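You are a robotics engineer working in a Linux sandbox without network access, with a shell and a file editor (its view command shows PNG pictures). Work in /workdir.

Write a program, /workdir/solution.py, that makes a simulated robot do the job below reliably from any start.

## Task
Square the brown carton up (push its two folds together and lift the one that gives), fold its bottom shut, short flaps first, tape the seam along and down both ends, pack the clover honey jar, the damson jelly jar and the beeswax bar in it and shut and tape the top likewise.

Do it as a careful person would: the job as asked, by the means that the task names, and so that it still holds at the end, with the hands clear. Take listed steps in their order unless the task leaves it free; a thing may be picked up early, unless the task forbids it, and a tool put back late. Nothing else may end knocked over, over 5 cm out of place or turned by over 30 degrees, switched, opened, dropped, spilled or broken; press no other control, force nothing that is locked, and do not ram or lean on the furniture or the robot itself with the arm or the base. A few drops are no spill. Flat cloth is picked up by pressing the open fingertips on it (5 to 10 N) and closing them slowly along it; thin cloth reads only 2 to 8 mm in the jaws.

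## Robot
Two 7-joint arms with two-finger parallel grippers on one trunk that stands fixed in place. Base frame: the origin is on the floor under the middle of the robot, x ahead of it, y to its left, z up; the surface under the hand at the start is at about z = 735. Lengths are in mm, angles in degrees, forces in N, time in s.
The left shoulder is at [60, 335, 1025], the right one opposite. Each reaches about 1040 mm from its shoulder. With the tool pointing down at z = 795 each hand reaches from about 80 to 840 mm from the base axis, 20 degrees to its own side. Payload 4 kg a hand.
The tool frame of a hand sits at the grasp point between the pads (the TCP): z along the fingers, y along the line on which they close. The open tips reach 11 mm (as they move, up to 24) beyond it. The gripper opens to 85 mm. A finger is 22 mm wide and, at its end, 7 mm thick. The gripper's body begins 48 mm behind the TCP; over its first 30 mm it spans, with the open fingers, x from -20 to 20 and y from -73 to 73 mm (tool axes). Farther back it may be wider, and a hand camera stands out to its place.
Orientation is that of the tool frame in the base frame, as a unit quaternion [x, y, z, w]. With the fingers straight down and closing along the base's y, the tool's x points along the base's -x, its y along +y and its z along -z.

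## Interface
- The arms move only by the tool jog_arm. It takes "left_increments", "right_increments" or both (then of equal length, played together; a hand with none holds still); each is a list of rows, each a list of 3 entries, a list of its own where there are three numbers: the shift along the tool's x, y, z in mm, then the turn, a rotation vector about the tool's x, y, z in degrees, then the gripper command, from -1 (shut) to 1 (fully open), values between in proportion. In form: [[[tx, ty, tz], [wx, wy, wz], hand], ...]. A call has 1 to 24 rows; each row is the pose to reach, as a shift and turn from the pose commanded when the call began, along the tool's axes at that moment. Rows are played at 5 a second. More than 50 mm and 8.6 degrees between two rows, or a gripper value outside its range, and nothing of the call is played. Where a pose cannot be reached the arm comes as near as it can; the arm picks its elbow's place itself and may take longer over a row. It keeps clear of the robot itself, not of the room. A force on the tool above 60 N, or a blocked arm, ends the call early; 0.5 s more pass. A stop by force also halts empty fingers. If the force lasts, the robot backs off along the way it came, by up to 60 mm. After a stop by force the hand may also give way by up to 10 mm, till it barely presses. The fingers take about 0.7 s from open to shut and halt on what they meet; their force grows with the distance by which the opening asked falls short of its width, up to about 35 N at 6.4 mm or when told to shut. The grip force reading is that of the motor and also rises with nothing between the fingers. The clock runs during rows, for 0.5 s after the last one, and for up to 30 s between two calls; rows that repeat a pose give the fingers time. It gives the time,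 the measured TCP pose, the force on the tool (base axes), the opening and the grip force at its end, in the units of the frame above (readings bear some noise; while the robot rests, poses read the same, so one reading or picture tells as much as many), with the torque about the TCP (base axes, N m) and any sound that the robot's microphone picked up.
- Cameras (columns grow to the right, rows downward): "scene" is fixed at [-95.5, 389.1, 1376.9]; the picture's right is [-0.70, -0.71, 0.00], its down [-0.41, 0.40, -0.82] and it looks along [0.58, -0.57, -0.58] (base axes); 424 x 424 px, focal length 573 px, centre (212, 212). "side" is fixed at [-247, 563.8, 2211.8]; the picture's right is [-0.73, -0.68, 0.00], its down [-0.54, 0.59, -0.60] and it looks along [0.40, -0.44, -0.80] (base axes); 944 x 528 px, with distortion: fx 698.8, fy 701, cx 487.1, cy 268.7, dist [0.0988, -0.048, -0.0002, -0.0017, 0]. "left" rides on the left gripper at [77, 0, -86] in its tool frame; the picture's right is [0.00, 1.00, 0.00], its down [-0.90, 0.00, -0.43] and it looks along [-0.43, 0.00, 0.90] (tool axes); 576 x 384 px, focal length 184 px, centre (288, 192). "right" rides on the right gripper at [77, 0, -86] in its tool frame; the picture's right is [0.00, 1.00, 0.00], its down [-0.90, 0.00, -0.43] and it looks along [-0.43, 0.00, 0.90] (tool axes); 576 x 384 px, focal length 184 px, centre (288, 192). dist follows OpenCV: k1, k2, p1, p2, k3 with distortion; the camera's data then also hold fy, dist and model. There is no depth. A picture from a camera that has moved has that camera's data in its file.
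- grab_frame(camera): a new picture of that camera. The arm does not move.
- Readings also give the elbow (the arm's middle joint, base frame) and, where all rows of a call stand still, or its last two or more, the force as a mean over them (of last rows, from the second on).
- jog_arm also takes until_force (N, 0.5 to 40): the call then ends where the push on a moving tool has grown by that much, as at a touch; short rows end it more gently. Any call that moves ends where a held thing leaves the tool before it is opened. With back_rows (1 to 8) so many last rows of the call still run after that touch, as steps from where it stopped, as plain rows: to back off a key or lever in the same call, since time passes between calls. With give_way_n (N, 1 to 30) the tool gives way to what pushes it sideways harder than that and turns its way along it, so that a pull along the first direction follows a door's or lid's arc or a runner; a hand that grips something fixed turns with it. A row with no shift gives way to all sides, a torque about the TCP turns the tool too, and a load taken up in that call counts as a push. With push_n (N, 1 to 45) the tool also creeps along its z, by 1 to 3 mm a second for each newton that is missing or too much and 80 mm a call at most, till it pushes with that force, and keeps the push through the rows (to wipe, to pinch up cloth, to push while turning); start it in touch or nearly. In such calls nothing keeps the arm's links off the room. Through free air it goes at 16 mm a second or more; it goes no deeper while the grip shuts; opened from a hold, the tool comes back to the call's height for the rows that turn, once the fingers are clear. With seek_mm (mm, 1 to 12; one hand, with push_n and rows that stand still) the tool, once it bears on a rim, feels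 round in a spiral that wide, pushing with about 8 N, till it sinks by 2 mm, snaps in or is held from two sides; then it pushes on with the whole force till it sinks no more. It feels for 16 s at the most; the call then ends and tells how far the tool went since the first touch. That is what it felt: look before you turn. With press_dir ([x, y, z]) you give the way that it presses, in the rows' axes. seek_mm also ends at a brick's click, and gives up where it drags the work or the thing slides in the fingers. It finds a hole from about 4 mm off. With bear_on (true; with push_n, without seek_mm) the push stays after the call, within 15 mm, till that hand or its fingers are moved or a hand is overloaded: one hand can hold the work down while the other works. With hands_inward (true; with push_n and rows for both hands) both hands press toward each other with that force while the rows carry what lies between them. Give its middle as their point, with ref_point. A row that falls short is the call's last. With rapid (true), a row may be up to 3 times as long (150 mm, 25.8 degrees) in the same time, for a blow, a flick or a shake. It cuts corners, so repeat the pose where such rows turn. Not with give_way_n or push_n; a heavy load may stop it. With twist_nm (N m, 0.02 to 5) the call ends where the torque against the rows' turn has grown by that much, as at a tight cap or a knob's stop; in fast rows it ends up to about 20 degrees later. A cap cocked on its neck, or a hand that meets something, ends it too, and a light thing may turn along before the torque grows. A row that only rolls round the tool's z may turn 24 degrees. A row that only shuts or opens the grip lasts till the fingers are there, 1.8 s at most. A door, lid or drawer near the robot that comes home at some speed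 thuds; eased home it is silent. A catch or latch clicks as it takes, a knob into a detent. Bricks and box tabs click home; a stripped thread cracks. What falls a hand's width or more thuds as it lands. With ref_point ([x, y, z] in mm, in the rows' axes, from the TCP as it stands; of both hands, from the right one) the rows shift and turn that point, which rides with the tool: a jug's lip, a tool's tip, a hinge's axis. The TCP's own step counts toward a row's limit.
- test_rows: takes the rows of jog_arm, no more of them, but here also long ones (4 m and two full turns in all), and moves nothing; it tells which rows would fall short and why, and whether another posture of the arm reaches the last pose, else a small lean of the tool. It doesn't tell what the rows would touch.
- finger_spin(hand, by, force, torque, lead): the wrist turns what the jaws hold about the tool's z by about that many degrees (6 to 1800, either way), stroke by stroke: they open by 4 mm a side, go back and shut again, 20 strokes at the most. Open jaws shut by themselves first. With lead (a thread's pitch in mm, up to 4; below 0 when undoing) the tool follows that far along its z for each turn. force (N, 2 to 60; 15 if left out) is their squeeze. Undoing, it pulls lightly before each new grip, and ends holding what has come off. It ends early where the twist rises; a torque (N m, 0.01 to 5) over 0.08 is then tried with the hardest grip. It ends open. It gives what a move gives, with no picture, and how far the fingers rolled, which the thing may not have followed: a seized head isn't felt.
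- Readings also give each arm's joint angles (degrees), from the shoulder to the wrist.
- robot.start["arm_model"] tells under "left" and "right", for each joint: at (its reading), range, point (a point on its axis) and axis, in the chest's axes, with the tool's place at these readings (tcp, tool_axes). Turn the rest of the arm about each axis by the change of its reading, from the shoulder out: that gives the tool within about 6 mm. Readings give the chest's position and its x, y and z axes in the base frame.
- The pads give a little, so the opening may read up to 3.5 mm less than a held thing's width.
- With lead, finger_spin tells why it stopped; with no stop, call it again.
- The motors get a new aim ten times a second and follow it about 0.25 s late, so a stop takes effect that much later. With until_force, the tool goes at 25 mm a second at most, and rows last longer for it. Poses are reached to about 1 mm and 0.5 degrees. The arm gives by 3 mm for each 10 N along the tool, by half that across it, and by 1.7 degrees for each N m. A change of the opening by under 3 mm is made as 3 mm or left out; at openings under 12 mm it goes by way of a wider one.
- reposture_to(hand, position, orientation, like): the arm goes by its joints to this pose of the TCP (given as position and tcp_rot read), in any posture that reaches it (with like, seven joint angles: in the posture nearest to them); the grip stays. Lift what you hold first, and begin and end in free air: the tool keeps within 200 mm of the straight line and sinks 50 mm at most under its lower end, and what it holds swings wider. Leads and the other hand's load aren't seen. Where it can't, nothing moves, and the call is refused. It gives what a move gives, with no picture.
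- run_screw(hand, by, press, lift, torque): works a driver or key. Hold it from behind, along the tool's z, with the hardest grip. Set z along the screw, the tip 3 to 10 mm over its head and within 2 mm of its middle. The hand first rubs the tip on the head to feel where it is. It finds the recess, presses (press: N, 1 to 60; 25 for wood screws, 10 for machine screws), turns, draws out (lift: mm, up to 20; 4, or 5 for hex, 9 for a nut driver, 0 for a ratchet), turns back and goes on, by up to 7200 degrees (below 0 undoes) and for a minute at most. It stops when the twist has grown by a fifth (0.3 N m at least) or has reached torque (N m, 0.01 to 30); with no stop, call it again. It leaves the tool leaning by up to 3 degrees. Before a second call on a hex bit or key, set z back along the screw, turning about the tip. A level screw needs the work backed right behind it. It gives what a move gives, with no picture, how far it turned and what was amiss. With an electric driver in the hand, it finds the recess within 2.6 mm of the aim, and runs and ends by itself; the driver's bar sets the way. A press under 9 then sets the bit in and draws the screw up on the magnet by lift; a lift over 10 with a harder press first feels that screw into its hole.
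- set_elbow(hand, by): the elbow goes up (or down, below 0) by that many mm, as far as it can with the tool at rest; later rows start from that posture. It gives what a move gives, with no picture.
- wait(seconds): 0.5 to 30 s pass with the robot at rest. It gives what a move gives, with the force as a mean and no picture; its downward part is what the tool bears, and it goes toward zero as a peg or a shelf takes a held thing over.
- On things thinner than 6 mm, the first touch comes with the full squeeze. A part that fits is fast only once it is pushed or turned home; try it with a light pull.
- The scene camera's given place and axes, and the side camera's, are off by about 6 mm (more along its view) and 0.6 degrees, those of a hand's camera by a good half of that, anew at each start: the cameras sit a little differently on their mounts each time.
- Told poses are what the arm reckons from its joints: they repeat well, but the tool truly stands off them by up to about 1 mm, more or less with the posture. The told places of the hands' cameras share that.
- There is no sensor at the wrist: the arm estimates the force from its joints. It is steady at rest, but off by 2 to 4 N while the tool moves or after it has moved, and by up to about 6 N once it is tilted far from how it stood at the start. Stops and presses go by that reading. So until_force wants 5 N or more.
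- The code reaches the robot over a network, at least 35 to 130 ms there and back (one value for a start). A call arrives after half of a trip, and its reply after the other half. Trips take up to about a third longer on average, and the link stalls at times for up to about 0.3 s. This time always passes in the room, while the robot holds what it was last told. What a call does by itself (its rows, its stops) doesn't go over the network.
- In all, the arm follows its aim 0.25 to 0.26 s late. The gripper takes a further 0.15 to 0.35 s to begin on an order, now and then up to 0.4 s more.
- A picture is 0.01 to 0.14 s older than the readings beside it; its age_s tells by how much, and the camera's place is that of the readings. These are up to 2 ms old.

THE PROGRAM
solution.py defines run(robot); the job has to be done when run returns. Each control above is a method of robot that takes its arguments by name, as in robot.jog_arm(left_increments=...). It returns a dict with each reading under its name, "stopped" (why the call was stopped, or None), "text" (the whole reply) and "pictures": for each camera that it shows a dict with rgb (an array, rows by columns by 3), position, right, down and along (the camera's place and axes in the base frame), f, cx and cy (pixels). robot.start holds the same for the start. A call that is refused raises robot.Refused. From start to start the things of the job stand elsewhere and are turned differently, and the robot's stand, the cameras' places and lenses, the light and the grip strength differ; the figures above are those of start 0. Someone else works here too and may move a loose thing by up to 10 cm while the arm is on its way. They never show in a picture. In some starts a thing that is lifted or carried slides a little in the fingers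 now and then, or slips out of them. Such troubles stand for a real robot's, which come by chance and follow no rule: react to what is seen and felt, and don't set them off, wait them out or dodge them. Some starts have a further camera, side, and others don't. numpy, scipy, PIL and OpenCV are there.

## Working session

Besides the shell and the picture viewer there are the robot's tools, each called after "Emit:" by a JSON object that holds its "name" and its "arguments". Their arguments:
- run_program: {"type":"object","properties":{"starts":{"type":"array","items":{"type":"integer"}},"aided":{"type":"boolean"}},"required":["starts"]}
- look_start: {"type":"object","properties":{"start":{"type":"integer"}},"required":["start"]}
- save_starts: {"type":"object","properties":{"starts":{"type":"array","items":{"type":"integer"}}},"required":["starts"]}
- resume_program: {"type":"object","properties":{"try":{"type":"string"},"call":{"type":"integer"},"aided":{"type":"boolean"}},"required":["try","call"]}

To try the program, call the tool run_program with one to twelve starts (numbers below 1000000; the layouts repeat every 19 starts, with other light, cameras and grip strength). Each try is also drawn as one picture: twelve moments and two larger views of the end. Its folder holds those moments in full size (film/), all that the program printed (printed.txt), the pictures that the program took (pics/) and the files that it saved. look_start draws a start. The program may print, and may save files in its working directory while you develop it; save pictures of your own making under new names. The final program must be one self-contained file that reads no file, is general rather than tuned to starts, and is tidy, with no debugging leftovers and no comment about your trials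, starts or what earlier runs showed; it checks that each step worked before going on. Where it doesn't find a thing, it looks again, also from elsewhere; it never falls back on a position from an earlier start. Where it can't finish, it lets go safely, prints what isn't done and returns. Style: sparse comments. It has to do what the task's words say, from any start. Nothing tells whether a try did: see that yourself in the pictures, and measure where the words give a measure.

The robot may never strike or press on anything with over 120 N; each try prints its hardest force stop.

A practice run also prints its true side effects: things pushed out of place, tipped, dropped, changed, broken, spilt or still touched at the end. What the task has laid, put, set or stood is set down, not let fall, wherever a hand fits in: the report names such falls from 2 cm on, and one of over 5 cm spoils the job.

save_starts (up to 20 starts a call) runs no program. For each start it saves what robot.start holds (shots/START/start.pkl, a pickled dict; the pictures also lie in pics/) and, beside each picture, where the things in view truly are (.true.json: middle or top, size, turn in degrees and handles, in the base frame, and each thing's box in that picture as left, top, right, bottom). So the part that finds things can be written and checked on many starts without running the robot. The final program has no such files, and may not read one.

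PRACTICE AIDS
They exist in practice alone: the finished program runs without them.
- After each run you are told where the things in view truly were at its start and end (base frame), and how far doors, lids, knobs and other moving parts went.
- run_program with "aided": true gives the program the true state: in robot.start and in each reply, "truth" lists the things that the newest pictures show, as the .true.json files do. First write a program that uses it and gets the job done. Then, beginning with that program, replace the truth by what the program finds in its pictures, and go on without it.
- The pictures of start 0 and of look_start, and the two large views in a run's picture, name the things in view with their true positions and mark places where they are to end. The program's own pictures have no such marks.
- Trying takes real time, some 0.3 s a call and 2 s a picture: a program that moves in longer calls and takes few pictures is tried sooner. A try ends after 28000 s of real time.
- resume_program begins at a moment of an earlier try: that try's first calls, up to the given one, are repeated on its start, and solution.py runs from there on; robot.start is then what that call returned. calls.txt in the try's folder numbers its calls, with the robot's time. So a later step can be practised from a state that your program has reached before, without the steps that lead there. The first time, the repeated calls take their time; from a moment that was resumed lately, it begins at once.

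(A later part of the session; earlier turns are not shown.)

```bash
cd /workdir; sed -n 560,1130p sol075.py
```

```text
    span = int(reach / cell) + margin
    xs, ys = (middle + cell * np.arange(-span, span + 1) for middle in (near.x, near.y))
    grid = np.stack(np.broadcast_arrays(xs[:, None], ys, shape.top), axis=-1)
    slope, votes = np.zeros((2, len(xs), len(ys)), np.float32), .3
    for view in views:
        pixels = view.project(grid)
        clear = cv2.erode(view.sample(view.clear, pixels), np.ones((5, 5))) > .99
        steep = np.array(np.gradient(cv2.GaussianBlur(view.sample(view.rgb @ shape.colour, pixels), (0, 0), 1.2)))
        slope += steep / np.maximum(np.hypot(*steep), 6) * clear
        votes = votes + clear
    slope /= np.float32(votes)
    if yaws is None:
        yaws = np.arange(-shape.period / 2, shape.period / 2, math.degrees(2 * cell / shape.radius))
    poses = [Frame(0, 0, yaw, skew) for yaw in yaws for skew in shape.skews]
    rows, columns = len(xs) - 2 * margin, len(ys) - 2 * margin
    best, which = np.full((rows, columns), -1.), np.zeros((rows, columns), int)
    for k, pose in enumerate(poses):
        points, inward = shape.border(pose, 3 * cell)
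        score = sum(a * slope[0, i:i + rows, j:j + columns] + b * slope[1, i:i + rows, j:j + columns] for (i, j), (a, b)
                    in zip(np.int32(np.rint(points[:, :2] / cell)) + margin, np.float32(inward))) / len(points)
        which[score > best] = k
        best = np.maximum(best, score)
    places = []
    best[xs[margin:-margin] < TABLE_BEGINS] = -1
    for _ in range(count):
        i, j = np.unravel_index(best.argmax(), best.shape)
        places.append(Frame(xs[i + margin], ys[j + margin], poses[which[i, j]].yaw, poses[which[i, j]].skew))
        places[-1].score = best[i, j]
        cv2.circle(best, (int(j), int(i)), int(40 / cell), -1, -1)
    return places


def colour_at(views, points):
    """The mean colour that the views show at some points."""
    samples = np.vstack([view.colours(points) for view in views])
    return samples.mean(axis=0) if len(samples) > 2 else np.full(3, np.nan)


def patch(frame, xs, ys, zs):
    return frame.place(np.stack(np.meshgrid(xs, ys, zs), axis=-1).reshape(-1, 3))


def slot_to_left(views, sheet):
    """Turns the flat carton's frame so that the slot between its flaps lies at positive y."""
    across = np.r_[-115:-60:6, 65:120:6]

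    def darkest(side):
        levels = [colour_at([view], patch(sheet, across, y, TABLE + 12)).sum() for view in views
                  for y in side * SLOT + np.arange(-14, 15, 2)]
        levels = np.reshape(levels, (len(views), -1))
        return sum(np.median(row) - row.min() for row in levels if not np.isnan(row).any())
    return sheet if darkest(1) >= darkest(-1) else sheet.turned(-180 * np.sign(sheet.yaw or 1))


def lid_ahead(views, jar):
    """By how much the hue of a lying jar turns from purple or amber to the lid's gold toward positive x."""
    def hue(side):
        band = [(side * x, 24 * sin(a), TABLE + 27 + 24 * cos(a)) for x in (25, 27, 29) for a in range(-60, 61, 10)]
        red, green, blue = colour_at(views, jar.place(band))
        return bearing((2 * red - green - blue, 1.73 * (green - blue))) if red > green else math.nan
    return np.nan_to_num(hue(1) - hue(-1))


def tape_share(views, box, places):
    """At which share of some places (y, z) round the carton's middle the views show tape."""
    def tint(view, xs, y, z):
        red, _, blue = colour_at([view], patch(box, xs, y, z))
        return (red - blue) / (red + blue + 20)

    def shows(view, y, z):
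        card = tint(view, np.r_[-54:-35:3, 36:55:3], y, z)
        return all(tint(view, side * np.arange(7, 16, 2), y, z) > card + .04 for side in (-1, 1))
    return np.mean([any(shows(view, y, z) for view in views) for y, z in places])


def looks_like(name, views, frame, top):
    """Tells things with like outlines apart by the colour of their tops."""
    middle = Frame(*frame(*ROLL)[:2]) if name == GUN else frame
    red, green, blue = colour_at(views, patch(middle, *[np.linspace(-16, 16, 17)] * 2, top))
    if name == BAR:
        return green - blue > max(10, min(1.4 * (red - green) + 6, .24 * (green + blue)))
    if name == GUN:
        return red > green + 50
    if name == FALLEN:
        return frame.fits > .66 and lid_ahead(views, frame) > 1
    if name == DAMSON:
        rosy = red > green + 1 and red + blue > 2 * green + 7
        return rosy and (red > 240 or red - blue > max(12, .6 * (red - green)))
    return name != CLOVER or red - 1 <= green < blue + 10


def find(views, name, shape, near, reach, yaws=None):
    """Where the views show a thing within reach of a frame, or None."""
    large = shape.radius > 100
    outline = SHEET if name == FLAT else shape
    for place in search(views, outline, near, reach, yaws, *((2, 4.) if large else (4, 3.))):
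        if place.score > (.25 if large else .5):
            if name == FLAT:
                place = slot_to_left(views, place)
            if name == FALLEN:
                ways = [fit(views, [(shape, place.turned(by))], (4, 2))[0] for by in range(0, 360, 90)]
                place = max(ways, key=lambda way: way.fits + min(lid_ahead(views, way), 8) / 30)
            place = max((Frame(place.x, place.y, place.yaw, place.skew, fold, fold) for fold in shape.folds),
                        key=lambda f: sum(len(view.edges(shape.at(f), shape.colour, 4).pixels) for view in views))
            frame, = fit(views, [(shape, place)], (7, 4, 2) if large else (4, 2))
            if frame.fits > .5 and frame.seen * len(views) > .3 and looks_like(name, views, frame, shape.top):
                return frame
    return None


def find_loose(views, name, near, reach):
    """Like find, for a thing that lies on the table; the flat carton may also have sprung half open."""
    frames = [find(views, name, SHAPES[name], near, reach)]
    if name == FLAT and not (frames[0] and frames[0].fits > .85):
        frames += [find(views, CARTON, shape, near, reach) for shape in SPRUNG]
        frames = [frame for frame in frames if frame and frame.fits > .66]
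    return max(filter(None, frames), key=lambda frame: frame.fits, default=None)


def find_gun_on_edge(views, near, reach):
    """Where a red handle and a warm roll show the tape gun standing on edge, or None."""
    offsets = np.arange(-reach, reach + 1, 10.)
    grid = np.stack(np.broadcast_arrays(near.x + offsets[:, None], near.y + offsets, 0), axis=-1).reshape(-1, 1, 3)
    red, warm = ([cv2.GaussianBlur(mask(view), (0, 0), 2) for view in views] for mask in (View.red, View.warm))

    def shown(masks, points):
        pixels = [view.project(grid + points) for view in views]
        seen = sum(view.sample(view.clear, p) for view, p in zip(views, pixels))
        return (sum(map(View.sample, masks, pixels)) / (seen + .5)).mean(axis=1)

    def likeliest(shape, yaw):
        turned = Frame(0, 0, yaw)
        scores = shown(red, turned.place(shape.red)) * shown(warm, turned.place(shape.warm))
        return scores.max(), (shape, Frame(*grid[scores.argmax(), 0, :2], yaw, 0, *shape.folds * 2))
    options = [likeliest(shape, yaw) for shape in ON_EDGE for yaw in range(0, 360, 8)]
    _, thing = max(options, key=lambda option: option[0])
    frame, = fit(views, [thing], (6, 4, 2))
    return frame if frame.fits > .66 else None


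FOOTPRINTS = {
    FLAT: [(rectangle(-128, 128, -186, 188), 13)],
    GUN: [(np.vstack([circle(*ROLL, ROLL_RADIUS), circle(*ROLLER, 16), [(-46, -30), (-46, 28)]]), 60),
          (rectangle(-153, -23, -29, -6), 45)],
    CARTON: [(rectangle(-FLANK, FLANK, -END, END), 230)],
    BAR: [(rectangle(-43, 43, -21, 21), 25)],
    FALLEN: [(rectangle(-33, 33, -27, 27), 54)], **dict.fromkeys(JARS, [(circle(0, 0, 27), 67)])}
WIDTHS = {CLOVER: (54,), DAMSON: (54,), BAR: (42,), GUN: (22,), FALLEN: (54, 66)}
GRIP_HEIGHT = {CLOVER: 52., DAMSON: 52., BAR: 28., FALLEN: 32.}
# Where each thing goes along the carton, and how the hand leans to fit in there.
SLOTS = {CLOVER: (77.5, -20.), DAMSON: (-76.5, 40.), BAR: (0., 15.)}
ANY_LEAN = (0, 20, 35, -20)
GUN_GRIP, GUN_LEAN, GUN_HEIGHT = (-44., -17.3), 45., TABLE + 29


def footprint(name, frame):
    """Points round a thing, at the height of its top."""
    points = []
    for outline, height in FOOTPRINTS[name]:
        hull = cv2.convexHull(np.float32(outline))[:, 0]
        for a, b in zip(hull, np.roll(hull, -1, axis=0)):
            points.append(prism(np.linspace(a, b, math.ceil(norm(b - a) / 8), endpoint=False), TABLE + height))
    return frame.place(np.vstack(points))


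def hand_balls(pose):
    """The hand and wrist as balls: x, y, z and radius."""
    half = pose.gap / 2
    balls = [(0, 0, z, 45) for z in (-90, -130, -180, -240, -300)] + [(-42, 0, -102, 22)]
    for side in (-1, 1):
        balls += [(0, side * (half + 1), 2, 11), (0, side * (half + 7), -18, 13), (0, side * (42 + half / 4), -45, 21),
                  (0, side * 45, -72, 21), (80, side * 18, -99, 24)]
    balls = np.array(balls, float)
    return np.column_stack([pose.p + balls[:, :3] @ pose.R.T, balls[:, 3]])


def load_balls(name, frame, lift=0.):
    return np.column_stack([prism(footprint(name, frame)[:, :2], TABLE + lift), np.zeros(len(footprint(name, frame)))])


def clearance(balls, obstacles):
    """The least distance from balls to posts that stand on the table; below them it counts sideways."""
    above = np.maximum(balls[:, 2:3] - obstacles[:, 2], 0)
    return (np.hypot(cdist(balls[:, :2], obstacles[:, :2]), above) - balls[:, 3:]).min()


def gun_grip(gun, lean, turn=180.):
    return Pose(gun(*GUN_GRIP, GUN_HEIGHT), gun.tool(turn, lean, 180), 55.)


def jar_swing(jar):
    """The hand on a lying jar, and on the same jar stood up."""
    return [Pose(jar(10, 0, TABLE + z), jar.tool(180, lean), 85.) for z, lean in ((27, 42), (42, -48))]


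def clasp(h, frame, height, roll=0., squeeze=0., gap=85., lean=58., skew=0.):
    """A hand's fingertips on an end wall, with the carton rolled about its long axis."""
    side = SIDE[h]
    R = rot(Y, roll - 72) @ tool(side * 90, lean, side * 90)
    point = frame(0, side * (END + 11 * abs(R[1, 0]) - squeeze), height - side * skew * sin(roll))
    return tip_at(point, frame.R @ R, gap)


def fingertips_for(way):
    """A hand's pose over the flat carton, by frame and height, such that both arms reach all along a way."""
    middle = way[len(way) // 2]
    stations = [(way[0], TABLE + 200), *[(f, TABLE + 5) for f in (way[0], middle, way[-1])], (way[-1], SAFE - 20)]

    def fingertip(line, along, leans, h, frame, z):
        point = frame.turned(line - middle.yaw)(SIDE[h] * np.clip(line, -35, 35), SIDE[h] * 95 + along, z)
        R = tool(SIDE[h] * 15, 12, line + SIDE[h] * 90)
        R = rot(np.cross(Z, shoulder(h) - way[0].origin), leans[h]) @ R
        return tip_at(point + Z * (11 * abs(R[2, 0]) + 7 * abs(R[2, 1])), R)

    def rated(option):
        _, along, leans = option
        cost = abs(along) / 20 + sum(map(abs, leans.values())) / 10
        for station in stations:
            left, right = (fingertip(*option, h, *station) for h in HANDS)
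            a, b = hand_balls(left), hand_balls(right)
            apart = (cdist(a[:, :3], b[:, :3]) - a[:, 3:] - b[:, 3]).min()
            cost += strain(LEFT, left) + strain(RIGHT, right) + max(0, 25 - apart) + max(0, right.p[1] - left.p[1] - 30)
        return cost
    lines = [line for line in wrap(middle.yaw, 180) + np.array([0, 180]) if line < 125]
    options = product(lines, (0, -45, 45), [{LEFT: a, RIGHT: b} for a, b in product(range(-20, 31, 10), repeat=2)])
    return partial(fingertip, *min(options, key=rated))


class Bench:
    """The table top as surveyed: its near edge, what stands fixed on it or ends it, and the loose things."""

    def __init__(self, views, things):
        self.things = things
        cell = 5.
        xs, ys = np.arange(110, 900, cell), np.arange(-950, 650, cell)
        grid = np.stack(np.broadcast_arrays(xs[:, None], ys, TABLE), axis=-1)
        bare, plain = (np.uint8(np.max([view.sample(mask(view), view.project(grid)) for view in views], axis=0) > .6)
                       for mask in (View.table, View.plain))
        covered = np.zeros_like(bare)
        for name, frame in things.items():
            for outline, _ in FOOTPRINTS[name]:
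                cells = (frame.place(prism(outline, 0))[:, :2] - (xs[0], ys[0])) / cell
                cv2.fillPoly(covered, [cv2.convexHull(np.int32(np.rint(cells[:, ::-1])))], 1)
        middle = (ys > -700) & (ys < 400) & (covered == 0)
        share = (bare * middle).sum(axis=1) / middle.sum(axis=1)
        self.edge = xs[(share < .55) & (xs < 420)].max(initial=130) + cell
        free = bare | cv2.dilate(covered, np.ones((3, 3)))
        free[xs < self.edge + 15] = free[(xs[:, None] < 500) & (abs(ys + 150) < 600) & (plain == 0)] = 1
        count, labels = cv2.connectedComponents(cv2.morphologyEx(1 - free, cv2.MORPH_OPEN, np.ones((3, 3))))
        maybe_hidden = cv2.dilate(covered, np.ones((17, 17))) > 0
        self.blocked = (labels > 0) & (np.bincount(labels[~maybe_hidden], minlength=count)[labels] > 80)
        self.corner, self.cell = np.array([xs[0], ys[0]]), cell
        shell = self.blocked & (cv2.erode(np.uint8(self.blocked), np.ones((3, 3))) == 0)
        inner = self.blocked & (cv2.erode(np.uint8(self.blocked), np.ones((41, 41))) == 0)
        inner[np.arange(len(xs)) % 4 > 0] = inner[:, np.arange(len(ys)) % 4 > 0] = False
        self.fixed = prism(grid[shell | inner][:, :2], TABLE + 270)
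        ahead = self.fixed[(abs(self.fixed[:, 1] + 275) < 205) & (self.fixed[:, 0] > 480), 0]
        self.work = Frame(min(max(445, self.edge + 122), ahead.min(initial=900) - 139), -205, 25)
        self.halfway = Frame(self.work.x, self.work.y - 45, 12)
        clasps = (self.work.turned(-25), ON_SIDE - 22), (self.halfway, ON_SIDE), (self.work, ON_FLAPS)
        self.swept = np.vstack([hand_balls(clasp(LEFT, frame, height, 0, -22)) for frame, height in clasps])

    def loose(self, *but):
        return np.vstack([footprint(name, frame) for name, frame in self.things.items() if name not in but])

    def obstacles(self, *but):
        return np.vstack([self.fixed, self.loose(*but)])

    def bears(self, frame):
        """Whether a place lies well on the table and off the flat carton."""
        i, j = np.int32((frame.origin[:2] - self.corner) / self.cell)
        on_flat = FLAT in self.things and (abs(self.things[FLAT].local(frame.origin)[:2]) < (165, 225)).all()
        return frame.x > self.edge + 45 and not self.blocked[i, j] and not on_flat

    def grasp(self, name, frame, leans=()):
        """The best pose to take a jar or the bar in, by default leaning as for packing, and its room."""
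        obstacles, height = self.obstacles(name), TABLE + GRIP_HEIGHT[name]
        turns = range(0, 301, 15)
        if name not in JARS:
            turns = [t for t in frame.yaw + np.arange(-720, 721, 180 if name == BAR else 90) if -15 <= t <= 310]

        def rated(turn, lean):
            pose = Pose(frame(0, 0, height), tool(turn, lean, turn), 85. if name != BAR else 70.)
< truncated lines 284-301 >
        """A roomy place left of the work for a thing held in a pose, and how high to carry it there."""
        frame, obstacles = self.things[name], self.obstacles(name)
        others = [other for key, other in self.things.items() if key != name and key in GOODS]

        def rated(goal):
            room = clearance(np.array([[goal.x, goal.y, TABLE, 0]]), obstacles)
            shortage = max(0, 85 - room) + sum(max(0, 125 - goal.distance(other)) for other in others)
            return 6 * (shortage + strain(LEFT, pose.shifted(goal.origin - frame.origin))) + goal.distance(frame)

        def way_room(goal, lift):
            balls = np.vstack([hand_balls(pose.shifted(Z * lift)), load_balls(name, frame, lift)])
            steps = np.linspace(0, 1, 2 + int(goal.distance(frame) / 12))
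            return [clearance(balls + np.r_[(goal.origin - frame.origin) * k, 0], obstacles) for k in steps]
        goals = [Frame(x, y, frame.yaw) for x in range(280, 621, 20) for y in range(115, 400, 20)]
        goals = sorted((goal for goal in goals if self.bears(goal) and not self.in_the_way(name, goal, 10)), key=rated)
        goals = list(islice((goal for goal in goals if self.grasp(name, goal)[1] > 15), 60))
        for lift in (20, 85):
            for goal in goals:
                room = way_room(goal, lift)
                if rated(goal) < rated(goals[0]) + 150 and min(room) > min(6, room[0] - 1):
                    return goal, lift
        raise Trouble(f'no place was found for the {name}')

    def jar_stand(self):
        """The nearest place with room to swing the fallen jar upright."""
        obstacles = self.obstacles(FALLEN)

        def rated(goal):
            poses = jar_swing(goal) + [Pose(goal(0, 0, TABLE + 32), tool(0), 85.)]
            room = min(clearance(hand_balls(pose), obstacles) - strain(LEFT, pose) for pose in poses)
            return 10 * max(0, 25 - room) + goal.distance(self.things[FALLEN])
        goals = [Frame(x, y, -90) for x in range(420, 621, 20) for y in range(115, 400, 20)]
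        return min(filter(self.bears, goals), key=rated)

    def gun_stand(self):
        """The nearest place where the gun is out of the way and can be taken from behind."""
        gun, obstacles = self.things[GUN], self.obstacles(GUN, FLAT)

        def rated(goal):
            grip = gun_grip(goal, GUN_LEAN)
            room = clearance(np.vstack([load_balls(GUN, goal), hand_balls(grip)]), obstacles)
            shortage = max(0, 20 - room) + strain(RIGHT, grip) + max(0, self.edge + 110 - goal.x)
            return 10 * shortage + goal.distance(gun) + 2 * abs(wrap(goal.yaw - gun.yaw))
        goals = [Frame(x, y, yaw) for x in range(440, 541, 20) for y in (-620, -640) for yaw in (5, 15, 25)]
        return min(goals, key=rated)

    def flat_way(self, flat, goal):
        """Frames along which the flat carton slides to a goal with the most room."""
        obstacles = self.obstacles(FLAT, CARTON)

        def way(back, moved, turned):
            middle = flat.toward(goal, moved)
            middle = Frame(middle.x - back, middle.y, flat.toward(goal, turned).yaw)
            return [a.toward(b, k) for a, b in ((flat, middle), (middle, goal)) for k in (.25, .5, .75, 1)]

        def rated(option):
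            back, moved, turned = option
            frames = way(back, moved, turned)
            room = [clearance(load_balls(FLAT, f), obstacles) - max(0, self.edge + 60 - f.x) for f in frames]
            return sum(min(r, 15) for r in room) + 5 * min(min(room), 8) - back / 10 - 3 * abs(moved - turned)
        return way(*max(((b, m, t) for b in (0, 25, 50, 90) for m in (.1, .5, .9) for t in (.1, .5, .9)), key=rated))


class Hands(Arms):
    """What the hands do to the carton, given where it is."""

    def drag_flat(self, way):
        """Slides the flat carton along a list of frames under two fingertips."""
        on = fingertips_for(way)
        self.both(on, (way[0], TABLE + 200), (way[0], TABLE + 40))
        self.both(on, (way[0], TABLE + 20), step=10)
        self.both(on, (way[0], TABLE + 5), step=3)
        self.both(on, *[(frame, TABLE + 5) for frame in way[1:]], step=12, turn=4)
        self.both(on, (way[-1], TABLE + 30), step=8)

    def open_tube(self, flat):
        """Pushes the two folds together and swings the right one up until the walls stand square."""
        def finger(h, y, z, lean=10):
            return tip_at(flat(0, y, z), flat.tool(0, lean, 90 * SIDE[h]))

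        def outside(h, z):
            return finger(h, SIDE[h] * (FLAT_END + 17), z + (h == RIGHT) * arc(start)[1])

        def arc(angle):
            return 2 * HALF_WIDTH * np.array([cos(2) - cos(angle), sin(angle) - sin(2)])

        def tip(h):
            return flat.local(self.position(h) + self.orientation(h)[:, 2] * tip_length(0))

        def table_level(h):
            if not self.touch(h, -Z * 28, 5) or tip(h)[2] > TABLE + 7:
                raise Trouble('the table was not felt beside the folds')
            return tip(h)[2]

        def stage(h, angle):
            squeeze, lean = np.interp(angle, (8, 20, 40), (9, 5, 3)), np.interp(angle, (20, 40, 65), (10, 25, 42))
            if h == LEFT:
                return finger(h, y[h] - squeeze * .8, level[h] + (lean - 10) * .06, lean)
            return finger(h, *(arc(angle) + (y[h] + squeeze, level[h])))
        start = max(2, flat.folds[0] - 5)
        self.both(outside, (SAFE - 20,), (TABLE + 45,))
        self.both(outside, (TABLE + 22,), step=10)
        level = {LEFT: table_level(LEFT) + .3}
        level[RIGHT] = (level[LEFT] if start > 2 else table_level(RIGHT)) + 7
        self.both(lambda h: outside(h, level[h]), ())
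        self.go(LEFT, finger(LEFT, FLAT_END + 7, level[LEFT]), step=4)
        if not self.touch(RIGHT, flat.R @ Y * 42, 8):
            raise Trouble('the folds were not felt')
        y = {LEFT: tip(LEFT)[1], RIGHT: tip(RIGHT)[1] - arc(start)[0]}
        self.both(stage, (start,), step=1)
        self.both(stage, (8,), step=1)
        self.both(stage, *[(angle,) for angle in np.r_[9.5:20:1.5, 20:86.1:2.75]])
        return Frame(*flat(0, tip(LEFT)[1] - 7 - END)[:2], flat.yaw)

    def clasp_tube(self, tube):
        """Brings the fingertips from the folds onto the end walls, keeping the tube from springing back."""
        high = {LEFT: -22., RIGHT: 42.}
        self.both(lambda h: clasp(h, tube, ON_SIDE + high[h], gap=0), (), step=8, turn=4)
        self.both(lambda h, k: clasp(h, tube, ON_SIDE + 12 * k + high[h] * (1 - k), gap=81 * k),
                  *[(k,) for k in np.linspace(0, 1, 9)[1:]])
        self.both(clasp, (tube, ON_SIDE + 6, 0, 0, 81), step=3)

    def roll_over(self, start, low, goal, high, gap=60., lean=52., skew=0.):
        """Turns the clasped carton a quarter about its long axis, near side up, and sets it down."""
        def hand(h, frame, z, roll, squeeze, spread=4.):
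            return clasp(h, frame, z, roll, squeeze, gap + spread, lean, skew)
        self.both(hand, (start, low, 0, 7, 0.), step=1.5, letting_go=True)
        if (self.lag(LEFT) - self.lag(RIGHT)) @ start.R[:, 1] < 4:
            raise Trouble('the carton was not felt between the hands')
        peak = TABLE + 165
        way = []
        for k in np.linspace(0, 1, 21):
            base = low + (high - low) * k + 12
            way.append((start.toward(goal, k), base + (peak - base) * sin(180 * k) ** .6, 90 * k, 7))
        # A fingertip that lifts off stops the call and slackens the clasp: clasp again and go on.
        for again in range(6):
            stopped = self.attempt({h: [hand(h, *row) for row in way] for h in HANDS}, step=18)
            if not stopped:
                break
            if LOST not in stopped or again == 5:
                raise Trouble(stopped)
            way = way[np.argmin([angle_between(hand(LEFT, *row).R, self.orientation(LEFT)) for row in way]):]
        self.both(hand, (goal, high, 90, 6), (goal, high - 5, 90, 2), step=2, letting_go=True)
        self.both(hand, (goal, high - 5, 90, -22), step=4, letting_go=True)

    def reach_ends(self, box, height, lean=48):
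        self.both(clasp, (box, SAFE - 15, 72, -35, 60, min(lean, 40)), (box, height, 72, -22, 60, lean))

    def leave_ends(self, box, height, lean=48):
        self.both(clasp, (box, height + 15, 80, -35, 60, lean), (box, SAFE - 15, 72, -45, 60, min(lean, 40)), step=25)

    def turn_over(self, box, low, goal, high):
        """Takes the stiff carton between the hands and turns it a quarter."""
        self.reach_ends(box, low)
        self.both(clasp, *[(box, low, roll, -22, 60, 48) for roll in (48, 24, 0)], step=20)
        self.both(clasp, (box, low, 0, 0, 60, 52), step=5)
        self.roll_over(box, low, goal, high)
        self.leave_ends(goal, high)

    def slide(self, box, goal, height):
        """Slides the stiff carton along the table between the hands."""
        def hand(h, frame, squeeze):
            return clasp(h, frame, height + 25, 72, squeeze, 60, 30)
        self.reach_ends(box, height + 25, 30)
        self.both(hand, (box, 5), step=4)
        self.both(hand, *[(box.toward(goal, k), 5) for k in (.25, .5, .75, 1)], step=8, turn=3, letting_go=True)
        self.both(hand, (goal, -22), step=4, letting_go=True)
        self.leave_ends(goal, height + 25, 30)

    def square(self, tube, goal, bend):
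        """Takes both short flaps, works the corners past square so that they stay, and puts the carton at the goal."""
        def pinch(h, frame, skew, z, gap):
            return Pose(frame(0, SIDE[h] * HALF_LENGTH, ON_FLAPS + z), frame.tool(180 + skew), gap)
        self.both(pinch, (tube, tube.skew, 190, 48))
        self.both(pinch, (tube, tube.skew, 113, 48), step=20)
        self.grip({h: 0. for h in HANDS})
        if not all(1 < self.gap(h) < 8 for h in HANDS):
            self.grip({h: 48. for h in HANDS})
            raise Trouble('a short flap was missed')
        self.both(pinch, (goal, 0, 113, 0), (goal, bend, 113, 0), step=10, turn=4)
        self.wait(15)
        self.both(pinch, (goal, 0, 113, 0), turn=4)
        self.grip({h: 48. for h in HANDS})
        self.both(pinch, (goal, 0, 190, 48), step=20)

    @staticmethod
    def on_short_flap(h, box, height, angle, radius, x=0., reach=11.):
        inward = radius * sin(angle) - reach * np.clip((90 - angle) / 15, -1, 1)
        return box(x, SIDE[h] * (HALF_LENGTH - inward), height + SHORT_HINGE + radius * cos(angle) + 2)

    def fold_long_flaps(self, hands, box, height, y):
        """Folds the near flap with the left hand, the far one with the right, and keeps them pressed."""
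        def tip(h, inward, z):
            point = box(-SIDE[h] * (HALF_WIDTH - inward), y, height + LONG_HINGE + z)
            return tip_at(point, box.tool(90 - SIDE[h] * 90, 45, SIDE[h] * 90))
        self.move({h: [tip(h, 25, 110), tip(h, -30, 110), tip(h, -30, 74)] for h in hands})
        arc = [(a, np.interp(a, (0, 25, 55), (70, 58, 48))) for a in np.linspace(0, 102, 18)]
        arc = [(r * sin(a) - 14 * cos(a), r * cos(a) + 7 * sin(a)) for a, r in arc]
        self.move({h: [tip(h, *point) for point in arc] for h in hands}, step=10)

    def leave_long_flaps(self, box):
        self.wait(15)
        self.both(lambda h, out, up: self.aim[h].shifted(box.R @ (-SIDE[h] * out, 0, up)),
                  (8, 35), (25, 75), (28, 135), step=20)

    def fold_bottom(self, box):
        """Bends the short flaps far enough in to stay level, then folds the long flaps over them."""
        def tip(h, angle):
            point = self.on_short_flap(h, box, ON_FLAPS, angle, 56)
            return tip_at(point, box.tool(90, np.interp(angle, (105, 150), (22, 10)), SIDE[h] * 90))
        self.both(lambda h: tip(h, -20).shifted(Z * 70), ())
        self.both(tip, *[(a,) for a in np.linspace(-20, 150, 22)], step=12)
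        self.wait(10)
        self.both(lambda h: self.aim[h].shifted(Z * 175), (), step=15)
        self.fold_long_flaps(HANDS, box, ON_FLAPS, 0)
        self.leave_long_flaps(box)

    def fold_top(self, box):
        """One open hand keeps both short flaps down on the jars until the first long flap lies over them."""
        def tip(h, angle):
            if h == RIGHT:
                point = self.on_short_flap(h, box, UPRIGHT, angle, np.interp(angle, (50, 98), (58, 45)), 40, 9)
                return tip_at(point, box.tool(180, 40, -90))
            point = self.on_short_flap(h, box, UPRIGHT, angle, np.interp(angle, (50, 98), (58, 68)), -33, 1)
            R = box.tool(0, np.interp(angle, (50, 95), (20, 0)), 90)
            return tip_at(point - 42.5 * R[:, 1], R, 85.)
        self.both(lambda h: tip(h, -22).shifted(Z * 70), ())
        self.both(tip, *[(a,) for a in np.linspace(-22, 98, 18)], step=12)
        self.shift(RIGHT, Z * 100, step=15)
        self.go(LEFT, tip_at(box(-33, 0, TABLE + 71), box.tool(0), 85.), step=4)
        self.fold_long_flaps([RIGHT], box, UPRIGHT, -45)
        self.shift(LEFT, Z * 125, step=15)
        self.fold_long_flaps([LEFT], box, UPRIGHT, -15)
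        self.leave_long_flaps(box)

    def lay_gun_flat(self, gun, goal):
        """Takes the gun on its edge by the roll, slides it to a goal and tips it onto its plate there."""
        lean = .6 * gun.folds[0] - 10
        there, goal = Frame(goal.x, goal.y, wrap(gun.yaw - 45) + 45), goal.turned(-lean)

        def on_roll(frame, out, gap, tilt=0.):
            R = frame.R @ rot(X, tilt)
            point = frame(0, -29, TABLE) + R @ (out * sin(lean), 29, ROLL_RADIUS + out * cos(lean))
            return Pose(point, R @ tool(180, lean), gap)
        self.go(RIGHT, Pose(gun(0, 0, SAFE - 30), gun.tool(180), 85.), on_roll(gun, 110, 85))
        self.go(RIGHT, on_roll(gun, 42, 85), step=10)
        self.grip({RIGHT: 46.})
        self.go(RIGHT, *[on_roll(there.toward(goal, k), 44, 46) for k in np.linspace(0, 1, 7)], step=14, turn=4)
        self.go(RIGHT, *[on_roll(goal, 42, 46, tilt) for tilt in (0, 14, 28, 42)], turn=4)
        self.go(RIGHT, *[on_roll(goal, 42, 85, 42)] * 6, letting_go=True)
        self.go(RIGHT, on_roll(goal, 110, 85, 42), step=6)
        self.go(RIGHT, Pose(self.aim[RIGHT].p + Z * 130, goal.tool(180)))

    def tape(self, box, height, gun_axes, roller_place, firmer, check_grip):
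        """Rolls one strip up the right end, along the seam and down the left end, and cuts it.

        The left hand keeps the long flaps down. The gun's axes and roller are given in the right tool's frame.
        """
        top = height + LID

        def gun(y, z, pitch):
            R = box.R @ rot(X, pitch) @ np.column_stack([-Z, -Y, -X]) @ gun_axes.T
            return Pose(box(0, y, top + z) - R @ roller_place, R, 0.)

        def straddle(z, gap=60.):
            return tip_at(box(0, 78, top + 7 + z), box.tool(90, 40, 90), gap)

        def aside(z):
            return tip_at(box(58, 15, top + 6 + z), box.tool(45, 42, 45))
```

```bash
cd /workdir; sed -n 1130,1673p sol075.py
```

```text
        def roller():
            return box.local(self.position(RIGHT) + self.orientation(RIGHT) @ roller_place) - Z * top

        def lag(y, z):
            return roller()[1:] - (y, z)

        def press(y, z, pitch, outward, wanted, free):
            """Presses the roller on until the arm gives by so much more than in free air; returns that aim."""
            aim = np.array([y, z], float)
            for _ in range(7):
                self.go(RIGHT, gun(*aim, pitch), step=3, turn=3)
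                missing = wanted + firmer - (lag(*aim) - free) @ outward
                if -1 < missing < .7:
                    return aim
                aim -= np.multiply(outward, np.clip(1.1 * missing, -5, 4))
            raise Trouble('the card was not felt with the roller')

        def roll_up():
            self.shift(RIGHT, Z * 12, step=4)
            self.go(RIGHT, self.aim[RIGHT].shifted(Z * 33), beside, step=20, turn=7)
            self.go(RIGHT, gun(-136, -TAIL - 8, 33), step=15)
            check_grip()
            self.go(RIGHT, gun(-134, -TAIL, 33), step=3)
            free = lag(-134, -TAIL)
            wall, _ = press(-touching, -TAIL, 33, (-1, 0), 7.3, free)
            self.go(RIGHT, gun(wall, -12, 33), step=5)
            self.go(RIGHT, gun(wall, 14, 33), gun(-112, 15, 20), gun(-108, 11, 12), step=3, turn=3)
            return press(-100, 7.5, 6, (0, 1), 5., free)[1]

        def roll_along(level):
            self.go(RIGHT, gun(-70, level, -3), gun(-25, level, -6), step=7, turn=3)
            self.go(LEFT, straddle(-4, 68), straddle(40, 68), step=6, letting_go=True)
            self.go(LEFT, aside(40).shifted(box.R @ (20, 60, 0)), aside(20))
            self.go(LEFT, aside(-10), step=4)
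            self.go(RIGHT, gun(40, level, -12), step=7, turn=3)
            # Left to itself, the elbow would now swing back over the shoulder toward the trunk.
            self.lower_elbow(RIGHT, 1315)
            self.go(RIGHT, gun(105, level, -20), step=7, turn=3)
            self.go(RIGHT, gun(120, level + 1, -20), gun(127, level, -22), gun(131, 6, -28), step=3, turn=3)

        def roll_down():
            self.go(RIGHT, gun(131, 5, -52), gun(131, 2, -52), gun(131, -1, -52), turn=4)
            wall, _ = press(touching, -7, -52, (1, 0), 6., lag(131, -1))
            self.go(RIGHT, gun(wall, -TAIL, -52), step=5)
            heard = len(self.sounds)
            for pitch in (-40, -34, -28, -22):
                if 'snap' not in self.sounds[heard:]:
                    self.go(RIGHT, gun(wall, -TAIL, pitch), turn=2)
            self.go(RIGHT, gun(160, -TAIL, -35), gun(170, 40, -25), step=12)

        def withdraw():
            _, y, z = roller()
            if z < 30:
                self.shift(RIGHT, box.R @ (0, 35 * np.sign(y) * (abs(y) > END), 0), step=12)
                self.shift(RIGHT, Z * ((80 - z) if y > -END else 20), step=12)
            self.shift(LEFT, Z * 30, step=15, letting_go=True)
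            self.shift(LEFT, -170 * self.aim[LEFT].R[:, 2], letting_go=True)
            if y > 60:
                self.lower_elbow(RIGHT, 1360)
            if y > -END:
                self.go(RIGHT, gun(min(y, 100), 80, 0), gun(-160, 60, 10), step=25, turn=6)
            self.go(RIGHT, beside, step=25, turn=6)
        touching, beside = END + ROLLER_RADIUS - 7, gun(-205, TABLE + 80 - top, 30)
        self.go(LEFT, straddle(110), straddle(60))
        self.go(LEFT, straddle(0), step=8)
        self.go(LEFT, straddle(-9), step=3)
        try:
            roll_along(roll_up())
            roll_down()
        finally:
            withdraw()


PARKED = {LEFT: Pose((470, 130, 1065), tool(90), 85.), RIGHT: Pose((470, -470, 1065), tool(-90), 85.)}
POSTURE = {LEFT: (9, 22, -26, 77, 9, 83, 56), RIGHT: (-55, 26, -57, 81, 22, 84, 88)}
FLOOR = 2 * CARD
HAND = {FLAT: RIGHT, GUN: RIGHT, FALLEN: LEFT, **dict.fromkeys(GOODS, LEFT)}
TRIES = 5


class Job:
    def __init__(self, robot):
        self.robot, self.hands = robot, Hands(robot)
        self.mounts = {h: np.zeros(6) for h in HANDS}
        self.bench = self.box = self.overhead = self.gun_home = self.held = None

    def view(self, h):
        self.hands.wait(.5)
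        return View(self.robot.grab_frame(camera=h)['pictures'][h], self.mounts[h], self.hands.gap(h))

    def park(self):
        """Brings the empty hands up and apart, and unwinds an arm that has come into an odd posture."""
        hands = self.hands
        hands.rise(SAFE)
        hands.attempt({h: [PARKED[h]] for h in HANDS}, step=45.)
        for h in HANDS:
            off = abs(hands.joints(h) - POSTURE[h]).max()
            if off > 55:
                hands.attempt({h: [Pose(PARKED[h].p + Z * 45)]})
            if off > 20 or h in hands.guessed:
                hands.reposture(h, PARKED[h].shifted(Z * 45 * (off > 55)), POSTURE[h])
        if any(norm(hands.aim[h].p - PARKED[h].p) > 1 for h in HANDS):
            hands.move({h: [PARKED[h]] for h in HANDS})

    def sweep(self, shift=0.):
        """Views of the whole table from both hands."""
        self.park()
        views = {h: [] for h in HANDS}
        for x, turn in ((390, 5), (470, 90), (523, 180)):
            self.hands.both(lambda h: Pose((x + shift, SIDE[h] * (255 + shift) - 125, 1065), tool(SIDE[h] * turn)), ())
            for h in HANDS:
                views[h].append(self.view(h))
        return views

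    @staticmethod
    def find_anywhere(views, name):
        h, y = {FLAT: (None, -130), GUN: (RIGHT, -500)}.get(name, (LEFT, 130))
        everything = views[LEFT] + views[RIGHT]
        return (find_loose(views.get(h, everything), name, Frame(470, y), 360)
                or find_loose(everything, name, Frame(470, -150), 620))

    def survey(self, attempt):
        """Finds everything, and on these things how the two cameras sit on their mounts."""
        views = self.sweep(40. * (0, 1, -1)[attempt % 3])
        everything, mounts = views[LEFT] + views[RIGHT], list(self.mounts.values())
        for mount in mounts:
            mount[:] = 0
        sheet, = search(everything, SHEET, Frame(460, -130), 340, cell=5.)
        flat, = fit(everything, [(SHAPES[FLAT], slot_to_left(everything, sheet))], (9, 5, 3), mounts)
        things = {FLAT: flat if flat.fits > .7 else None}
        things.update({name: self.find_anywhere(views, name) for name in (GUN, *GOODS)})
        missing = [name for name, frame in things.items() if frame is None]
        if missing:
            raise Trouble('not found: ' + ', '.join(missing))
        frames = fit(everything, [(SHAPES[name], frame) for name, frame in things.items()], (3, 2), mounts)
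        self.bench = Bench(everything, dict(zip(things, frames)))
        self.park()

    def look(self, h, frame, height, turn):
        """A view with the hand's camera over a place, or as near to that as the arm likes."""
        R = tool(turn)
        pose = Pose(frame(0, 0, height) - 54 * R[:, 0], R, 85.)
        for _ in range(15):
            if strain(h, pose):
                pose = pose.shifted(.1 * ((380, SIDE[h] * 300, height) - pose.p))
        self.hands.rise(SAFE, [h])
        self.hands.go(h, pose, step=45.)
        return self.view(h)

    def goods(self):
        """What is still to be packed, from left to right."""
        things = self.bench.things
        return sorted(set(GOODS) & set(things), key=lambda name: -things[name].y)

    def follow_goods(self, view, but=None):
        things = self.bench.things
        for name in self.goods():
            if name != but:
                things[name] = find_loose([view], name, things[name], 120) or things[name]

    def locate(self, name, turn=None):
        """Looks where a loose thing lies now: from above its last place, else all over the table."""
        things = self.bench.things
        h = HAND[name]
        for _ in range(4):
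            last = things[name]
            facing = turn if h == LEFT else wrap(last.yaw, 180) - 180
            middle = Frame(*last(-20, 0)[:2]) if name == GUN else last
            view = self.look(h, middle, SAFE + 40 * (name == FLAT), facing)
            if h == LEFT:
                self.follow_goods(view, name)
            found = find_loose([view], name, last, 130) or self.search_table(name)
            if found is None:
                break
            things[name] = found
            if found.distance(last) < 30:
                return found
        raise Trouble(f'the {name} was not found')

    def search_table(self, name):
        """Looks all over the table for a thing; a jar or the gun that has fallen over is set right."""
        views = self.sweep()
        found = self.find_anywhere(views, name)
        fallen = self.find_anywhere(views, FALLEN) if name in JARS else None
        if name == GUN and found is None:
            fallen = find_gun_on_edge(views[RIGHT], Frame(500, -520), 280)
        if fallen is None or found and (found.fits > fallen.fits or found.distance(fallen) > 40):
            return found
        self.park()
        if name == GUN:
            self.hands.lay_gun_flat(fallen, Frame(self.bench.work.x + 70, -550, -30))
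        else:
            self.stand_jar_up(name, fallen)
        return self.find_anywhere(self.sweep(), name)

    def stand_jar_up(self, name, jar):
        """Lays a fallen jar down where there is room, grips it anew and swings it upright."""
        hands, bench = self.hands, self.bench
        del bench.things[name]
        bench.things[FALLEN] = jar
        try:
            jar, pose = self.take(FALLEN, lambda jar: bench.grasp(FALLEN, jar, (0, 20, -20))[0])
            goal = bench.jar_stand()
            laid = Pose(goal(0, 0, pose.p[2]), goal.R @ jar.R.T @ pose.R)
            hands.go(LEFT, Pose(pose.p + Z * 85), laid.shifted(Z * 85), laid.shifted(Z * 20), step=14, turn=6)
            bench.things[FALLEN] = goal
            self.set_down(laid, 85.)
            jar, pose = self.take(FALLEN, lambda jar: jar_swing(jar)[0])
            stood = jar_swing(jar)[1]
            hands.go(LEFT, Pose(pose.p + Z * 35), Pose(stood.p + Z * 20, stood.R), step=8, turn=5)
            self.set_down(stood, 85.)
        finally:
            bench.things[name] = bench.things.pop(FALLEN)

    def see_carton(self, shape):
        """Looks at the standing carton from above; None if it does not have that shape."""
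        height = max(shape.top + 170, SAFE)
        for above in (0, 70, 0):
            last = self.box
            self.overhead = self.look(RIGHT, last, height + above, last.yaw - 180)
            box = find([self.overhead], CARTON, shape, last, 130, last.yaw + np.arange(-48, 49, 3))
            if box:
                self.box = self.bench.things[CARTON] = box
                if box.distance(last) < 35 and box.seen > .8:
                    return box if box.fits > .6 else None
        return None

    def carton_at_work(self, shape, height, goal=None):
        """The stiff carton's place, after bringing it to where there is room to work on it."""
        goal = goal or self.bench.work
        for _ in range(3):
            box = self.see_carton(shape)
            if box is None:
                raise Trouble('the carton does not stand as it should')
            box = Frame(box.x, box.y, box.yaw)
            if abs(box.x - goal.x) < 15 and abs(box.y - goal.y) < 20 and abs(box.yaw - goal.yaw) < 6:
                return box
            self.hands.slide(box, goal, height)
            self.box = goal
            self.park()
        raise Trouble('the carton does not stay at the work place')

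    def take(self, name, choose):
        """Grips a loose thing in the pose chosen for its place, looking once more on the way down."""
        hands, things = self.hands, self.bench.things
        h = HAND[name]
        for _ in range(4):
            frame = self.locate(name, swing_and_turn(choose(things[name]).R, SIDE[h])[1])
            pose = choose(frame)
            if clearance(hand_balls(pose), self.bench.loose(name)) < -3:
                raise Trouble(f'there is no room to grip the {name}')
            high = Pose(pose.p + Z * 200, pose.R, 85.)
            hands.go(h, high.at_height(max(high.p[2], SAFE - 40)), high.shifted(-Z * 100))
            again, = fit([self.view(h)], [(SHAPES[name], frame)])
            if again.fits < .4 or again.distance(frame) > 5:
                continue
            if name == GUN:
                self.gun_home = self.gun_home or frame
            hands.go(h, pose.shifted(Z * 70), step=15)
            if hands.touch(h, -Z * 70, 10):
                continue
            hands.grip({h: 0. if name == GUN else WIDTHS[name][0] - 6})
            if self.holds(name):
                self.held = name, pose
                return frame, pose
            hands.grip({h: pose.gap})
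        raise Trouble(f'the {name} could not be gripped')

    def holds(self, name):
        return any(-4.5 < self.hands.gap(HAND[name]) - width < 3 for width in WIDTHS[name])

    def set_down(self, pose, gap):
        """Lowers what a hand holds until it stands, lets go and lifts the fingers off it."""
        hands, h = self.hands, HAND[self.held[0]]
        hands.touch(h, Z * (pose.p[2] - 1 - hands.aim[h].p[2]), 8)
        hands.move({h: [Pose(gap=gap)] * 6}, letting_go=True)
        self.held = None
        hands.shift(h, Z * 50, step=15, letting_go=True)

    def put_back(self):
        name, pose = self.held
        hands, h = self.hands, HAND[name]
        hands.rise(SAFE - 20, [h], step=20)
        hands.go(h, Pose(pose.p, pose.R).at_height(SAFE - 20), Pose(pose.p + Z * 30), step=25, turn=6)
        self.set_down(pose, pose.gap)

    def carry(self, goal, lift):
        """Carries what a hand holds low over the table to a goal and sets it down."""
        name, pose = self.held
        hands, h, start = self.hands, HAND[name], self.bench.things[name]

        def at(k, z):
            frame = start.toward(goal, k)
            return Pose(frame.place(start.local(pose.p)) + Z * z, frame.R @ start.R.T @ pose.R)
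        hands.go(h, at(0, lift), step=8)
        hands.go(h, at(.5, lift), at(1, lift), step=14, turn=4)
        self.bench.things[name] = goal
        self.set_down(at(1, 0), pose.gap)

    def move_gun(self, goal, arrived):
        """Slides the gun to a goal, unless it has arrived where it should be."""
        for attempt in range(5):
            if arrived(self.locate(GUN)):
                return
            if attempt < 4:
                gun, _ = self.take(GUN, lambda gun: gun_grip(gun, 0, 180 * (-110 < wrap(gun.yaw) < 150)))
                self.carry(Frame(goal.x, goal.y, gun.yaw + np.clip(wrap(goal.yaw - gun.yaw), -80, 80)), 4)
                self.park()
        raise Trouble('the tape gun does not stay where it is laid')

    def ready_gun(self, attempt=0):
        def handy(gun):
            return gun.y < -605 and gun.x < 570 and -5 < gun.yaw < 32 and strain(RIGHT, gun_grip(gun, GUN_LEAN)) < 8
        self.move_gun(self.bench.gun_stand(), handy)

    def make_room(self):
        """Moves goods aside that lie on the work place or too cramped to be packed."""
        bench = self.bench
        self.follow_goods(self.view(LEFT))
        for name in self.goods():
            if bench.in_the_way(name, bench.things[name]) or bench.grasp(name, bench.things[name])[1] < 6:
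                for thing in bench.hemming_in(name) + [name]:
                    self.move_aside(thing)

    def move_aside(self, name):
        bench = self.bench
        self.park()
        _, pose = self.take(name, lambda frame: bench.grasp(name, frame, ANY_LEAN)[0])
        self.carry(*bench.aside(name, pose))
        if bench.in_the_way(name, self.locate(name, 90)):
            raise Trouble(f'the {name} is still in the way')
        self.park()

    def stand_up(self, attempt):
        """Slides the flat carton to the work place, opens it and stands it on its top flaps."""
        hands, bench = self.hands, self.bench
        if not (self.box and self.see_carton(TUBE)):
            tube = hands.open_tube(self.flat_at_work())
            hands.clasp_tube(tube)
            self.box = Frame(bench.work.x, bench.work.y, 3)
            hands.roll_over(tube, ON_SIDE + 6, self.box, ON_FLAPS, 81., 58., 8.)
            hands.leave_ends(self.box, ON_FLAPS)
            self.park()
            if not self.see_carton(TUBE):
                raise Trouble('the carton does not stand')
        del bench.things[FLAT]

    def flat_at_work(self):
        bench = self.bench
        goal = Frame(bench.work.x, bench.work.y - HALF_WIDTH)
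        for _ in range(8):
            flat = self.locate(FLAT)
            flat = Frame(flat.x, flat.y, wrap(flat.yaw), 0, *flat.folds)
            if abs(flat.x - goal.x) < 10 and abs(flat.y - goal.y) < 20 and abs(flat.yaw) < 4 and flat.folds[0] < 13:
                return flat
            step = goal.turned(flat.yaw - np.clip(flat.yaw, -50, 50 if flat.yaw > 80 else 80))
            self.hands.drag_flat([flat] + bench.flat_way(flat, step))
            bench.things[FLAT] = step
            self.park()
        raise Trouble('the flat carton does not slide to the work place')

    def square_up(self, attempt):
        work = self.bench.work
        for _ in range(4):
            tube = self.see_carton(TUBE)
            if tube is None:
                raise Trouble('the carton does not stand')
            if abs(tube.skew) < 5 and tube.distance(work) < 15 and abs(tube.yaw - work.yaw) < 6:
                return
            self.hands.square(tube, work, 45. if tube.skew < -3 else 0.)
            self.box = work
            self.park()
        raise Trouble('the corners do not stay square')

    def fold_bottom(self, attempt):
        if attempt == 0 or not self.folded(BOTTOM_UP):
            if attempt:
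                self.square_up(attempt)
            self.hands.fold_bottom(Frame(self.box.x, self.box.y, self.box.yaw + self.box.skew / 3))
            self.park()
            if not self.folded(BOTTOM_UP):
                raise Trouble('the flaps do not stay folded')

    def folded(self, shape, angle=42.):
        box = self.see_carton(shape)
        return box is not None and min(box.folds) > angle

    def seal(self, shape, height, attempt):
        """Tapes the upper seam and lays the gun down again."""
        hands = self.hands
        self.ready_gun()
        box = self.carton_at_work(shape, height)
        if attempt and self.sealed(shape, height):
            return
        gun, pose = self.take(GUN, lambda gun: gun_grip(gun, GUN_LEAN))
        roller = (gun(*ROLLER, GUN_HEIGHT) - pose.p) @ pose.R - hands.lag(RIGHT) @ pose.R * (1, 0, 1)
        hub = self.view(RIGHT).hub()

        def check_grip():
            slid = norm(self.view(RIGHT).hub() - hub)
            if slid > 3.5:
                raise Trouble('the tape gun slid in the fingers')
        hands.tape(box, height, pose.R.T @ gun.R, roller, min(attempt, 2), check_grip)
        hands.go(RIGHT, Pose(pose.p + Z * 45, pose.R), Pose(pose.p + Z * 25), step=20, turn=7)
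        self.set_down(pose, pose.gap)
        self.park()
        if not self.sealed(shape, height):
            raise Trouble('the tape is not on all the way')

    def sealed(self, shape, height):
        """Looks at both ends of the carton for tape along the seam and down the walls."""
        if not self.folded(shape, 80.):
            return False
        box, top, views, shares = self.box, height + LID, [], []
        for h in HANDS:
            views.append(self.look(h, Frame(*box(0, SIDE[h] * 240)[:2]), top + 110, box.yaw - 180 * (h == RIGHT)))
            shares.append(tape_share(views[-1:], box, [(SIDE[h] * END, top - depth) for depth in range(12, 45, 4)]))
            self.park()
        shares.append(tape_share(views, box, [(y, top) for y in range(-100, 101, 5)]))
        return min(shares) > .93

    def turn_upright(self, attempt):
        work, halfway = self.bench.work, self.bench.halfway
        if attempt == 0 or self.see_carton(BOTTOM_UP) and self.seam_on_top():
            self.hands.turn_over(self.carton_at_work(BOTTOM_UP, ON_FLAPS), ON_FLAPS, halfway, ON_SIDE)
            self.box = halfway
            self.park()
        if attempt == 0 or self.see_carton(ON_ITS_SIDE):
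            self.hands.turn_over(self.carton_at_work(ON_ITS_SIDE, ON_SIDE, halfway), ON_SIDE, work, UPRIGHT)
            self.box = work
            self.park()
        if not self.see_carton(OPEN_BOX) or self.seam_on_top():
            raise Trouble('the carton does not stand upright')

    def seam_on_top(self):
        """Tells the taped bottom from the open top, whose outlines are alike."""
        return tape_share([self.overhead], self.box, [(y, ON_FLAPS + LID) for y in range(-90, 91, 10)]) > .6

    def packed(self, name):
        """Whether the last view into the carton shows another colour than the floor's at a thing's place."""
        square = np.linspace(-16, 16, 17)
        place = colour_at([self.overhead], patch(self.box, square, SLOTS[name][0] + square, SHAPES[name].top + FLOOR))
        floor = colour_at([self.overhead], patch(self.box, np.r_[-62:-44:3, 46:63:3], 2 * square, TABLE + FLOOR))
        return norm(np.diff(np.log((place + 1) / (floor + 1)))) > .17

    def pack(self, name, attempt):
        box = self.carton_at_work(OPEN_BOX, UPRIGHT)
        if attempt == 0 or not self.packed(name):
            self.park()
            self.put_in(name, box)
            self.park()
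            if not (self.see_carton(OPEN_BOX) and self.packed(name)):
                raise Trouble(f'the {name} is not at its place in the carton')
        del self.bench.things[name]

    def put_in(self, name, box):
        hands = self.hands
        y, lean = SLOTS[name]
        self.take(name, lambda frame: self.bench.grasp(name, frame)[0])
        goal = Pose(box(0, y, TABLE + FLOOR + GRIP_HEIGHT[name]), box.tool(90, lean, 90))
        high = Pose(box(0, y * .55, UPRIGHT + 200), box.tool(90, max(lean, 0), 90))
        rim = Pose(box(0, y * .7, TABLE + 160), box.tool(90, max(lean, -12), 90))
        hands.shift(LEFT, Z * 12, step=5)
        hands.rise(high.p[2], [LEFT], step=25)
        hands.go(LEFT, Pose(box(0, 260, high.p[2])), high, step=25)
        hands.go(LEFT, rim, goal.shifted(Z * 50), step=15, turn=4)
        self.set_down(goal, WIDTHS[name][0] + 7)
        hands.go(LEFT, rim, high, step=20)

    def fold_top(self, attempt):
        if attempt == 0 or not self.folded(SHUT_BOX):
            self.hands.fold_top(self.carton_at_work(OPEN_BOX, UPRIGHT))
            self.park()
            if not self.folded(SHUT_BOX):
                raise Trouble('the flaps do not stay folded')

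    def tidy(self, attempt):
        home = self.gun_home
        if home:
            self.move_gun(home, lambda gun: gun.distance(home) < 20 and abs(wrap(gun.yaw - home.yaw)) < 10)
        self.park()

    def recover(self):
        """Draws the hands back from the work, puts back what one of them holds, and parks them."""
        hands = self.hands
        if self.held and not self.holds(self.held[0]):
            self.held = None
        for h in HANDS:
            aim = hands.aim[h]
            if aim.p[2] < SAFE - 30 and not (self.held and HAND[self.held[0]] == h):
                hands.attempt({h: [Pose(gap=min(85., hands.gap(h) + 10))] * 5})
                hands.attempt({h: [hands.aim[h].shifted(-aim.R[:, 2] * 35)]}, step=10)
                hands.attempt({h: [hands.aim[h].at_height(SAFE)]}, step=20)
        if self.held:
            hands.attempt({h: [PARKED[h]] for h in HANDS if h != HAND[self.held[0]]})
            self.put_back()
        self.park()

    def recovered(self):
        """Whether the hands got clear and empty; if not, what is held is at least set down where it is."""
        for last_resort in (False, False, True):
            try:
                if last_resort and self.held:
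                    _, pose = self.held
                    self.set_down(pose, pose.gap)
                self.recover()
                return True
            except Trouble as trouble:
                print(f'Trouble in letting go: {trouble}')
        return False

    def run(self):
        steps = [('find the things', self.survey), ('make room', self.ready_gun),
                 ('open the carton', self.stand_up), ('square it up', self.square_up),
                 ('fold the bottom', self.fold_bottom), ('tape the bottom', partial(self.seal, BOTTOM_UP, ON_FLAPS)),
                 ('turn the carton upright', self.turn_upright),
                 *[('pack the ' + name, partial(self.pack, name)) for name in GOODS],
                 ('fold the top', self.fold_top), ('tape the top', partial(self.seal, SHUT_BOX, UPRIGHT)),
                 ('put the tape gun back', self.tidy)]
        for k, (what, step) in enumerate(steps):
            if not self.persist(what, step):
                if step != self.tidy and not self.held:
                    self.persist(*steps[-1])
                print('Not done: ' + ', '.join(what for what, _ in steps[k:-1] or steps[-1:]))
                return
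        print('Done.')

    def persist(self, what, step):
        for attempt in range(TRIES):
            try:
                if self.bench and self.goods() and step != self.tidy:
                    self.make_room()
                step(attempt)
                return True
            except Trouble as trouble:
                print(f'Trouble at "{what}": {trouble}')
            if not self.recovered():
                break
        return False


def run(robot):
    Job(robot).run()
```

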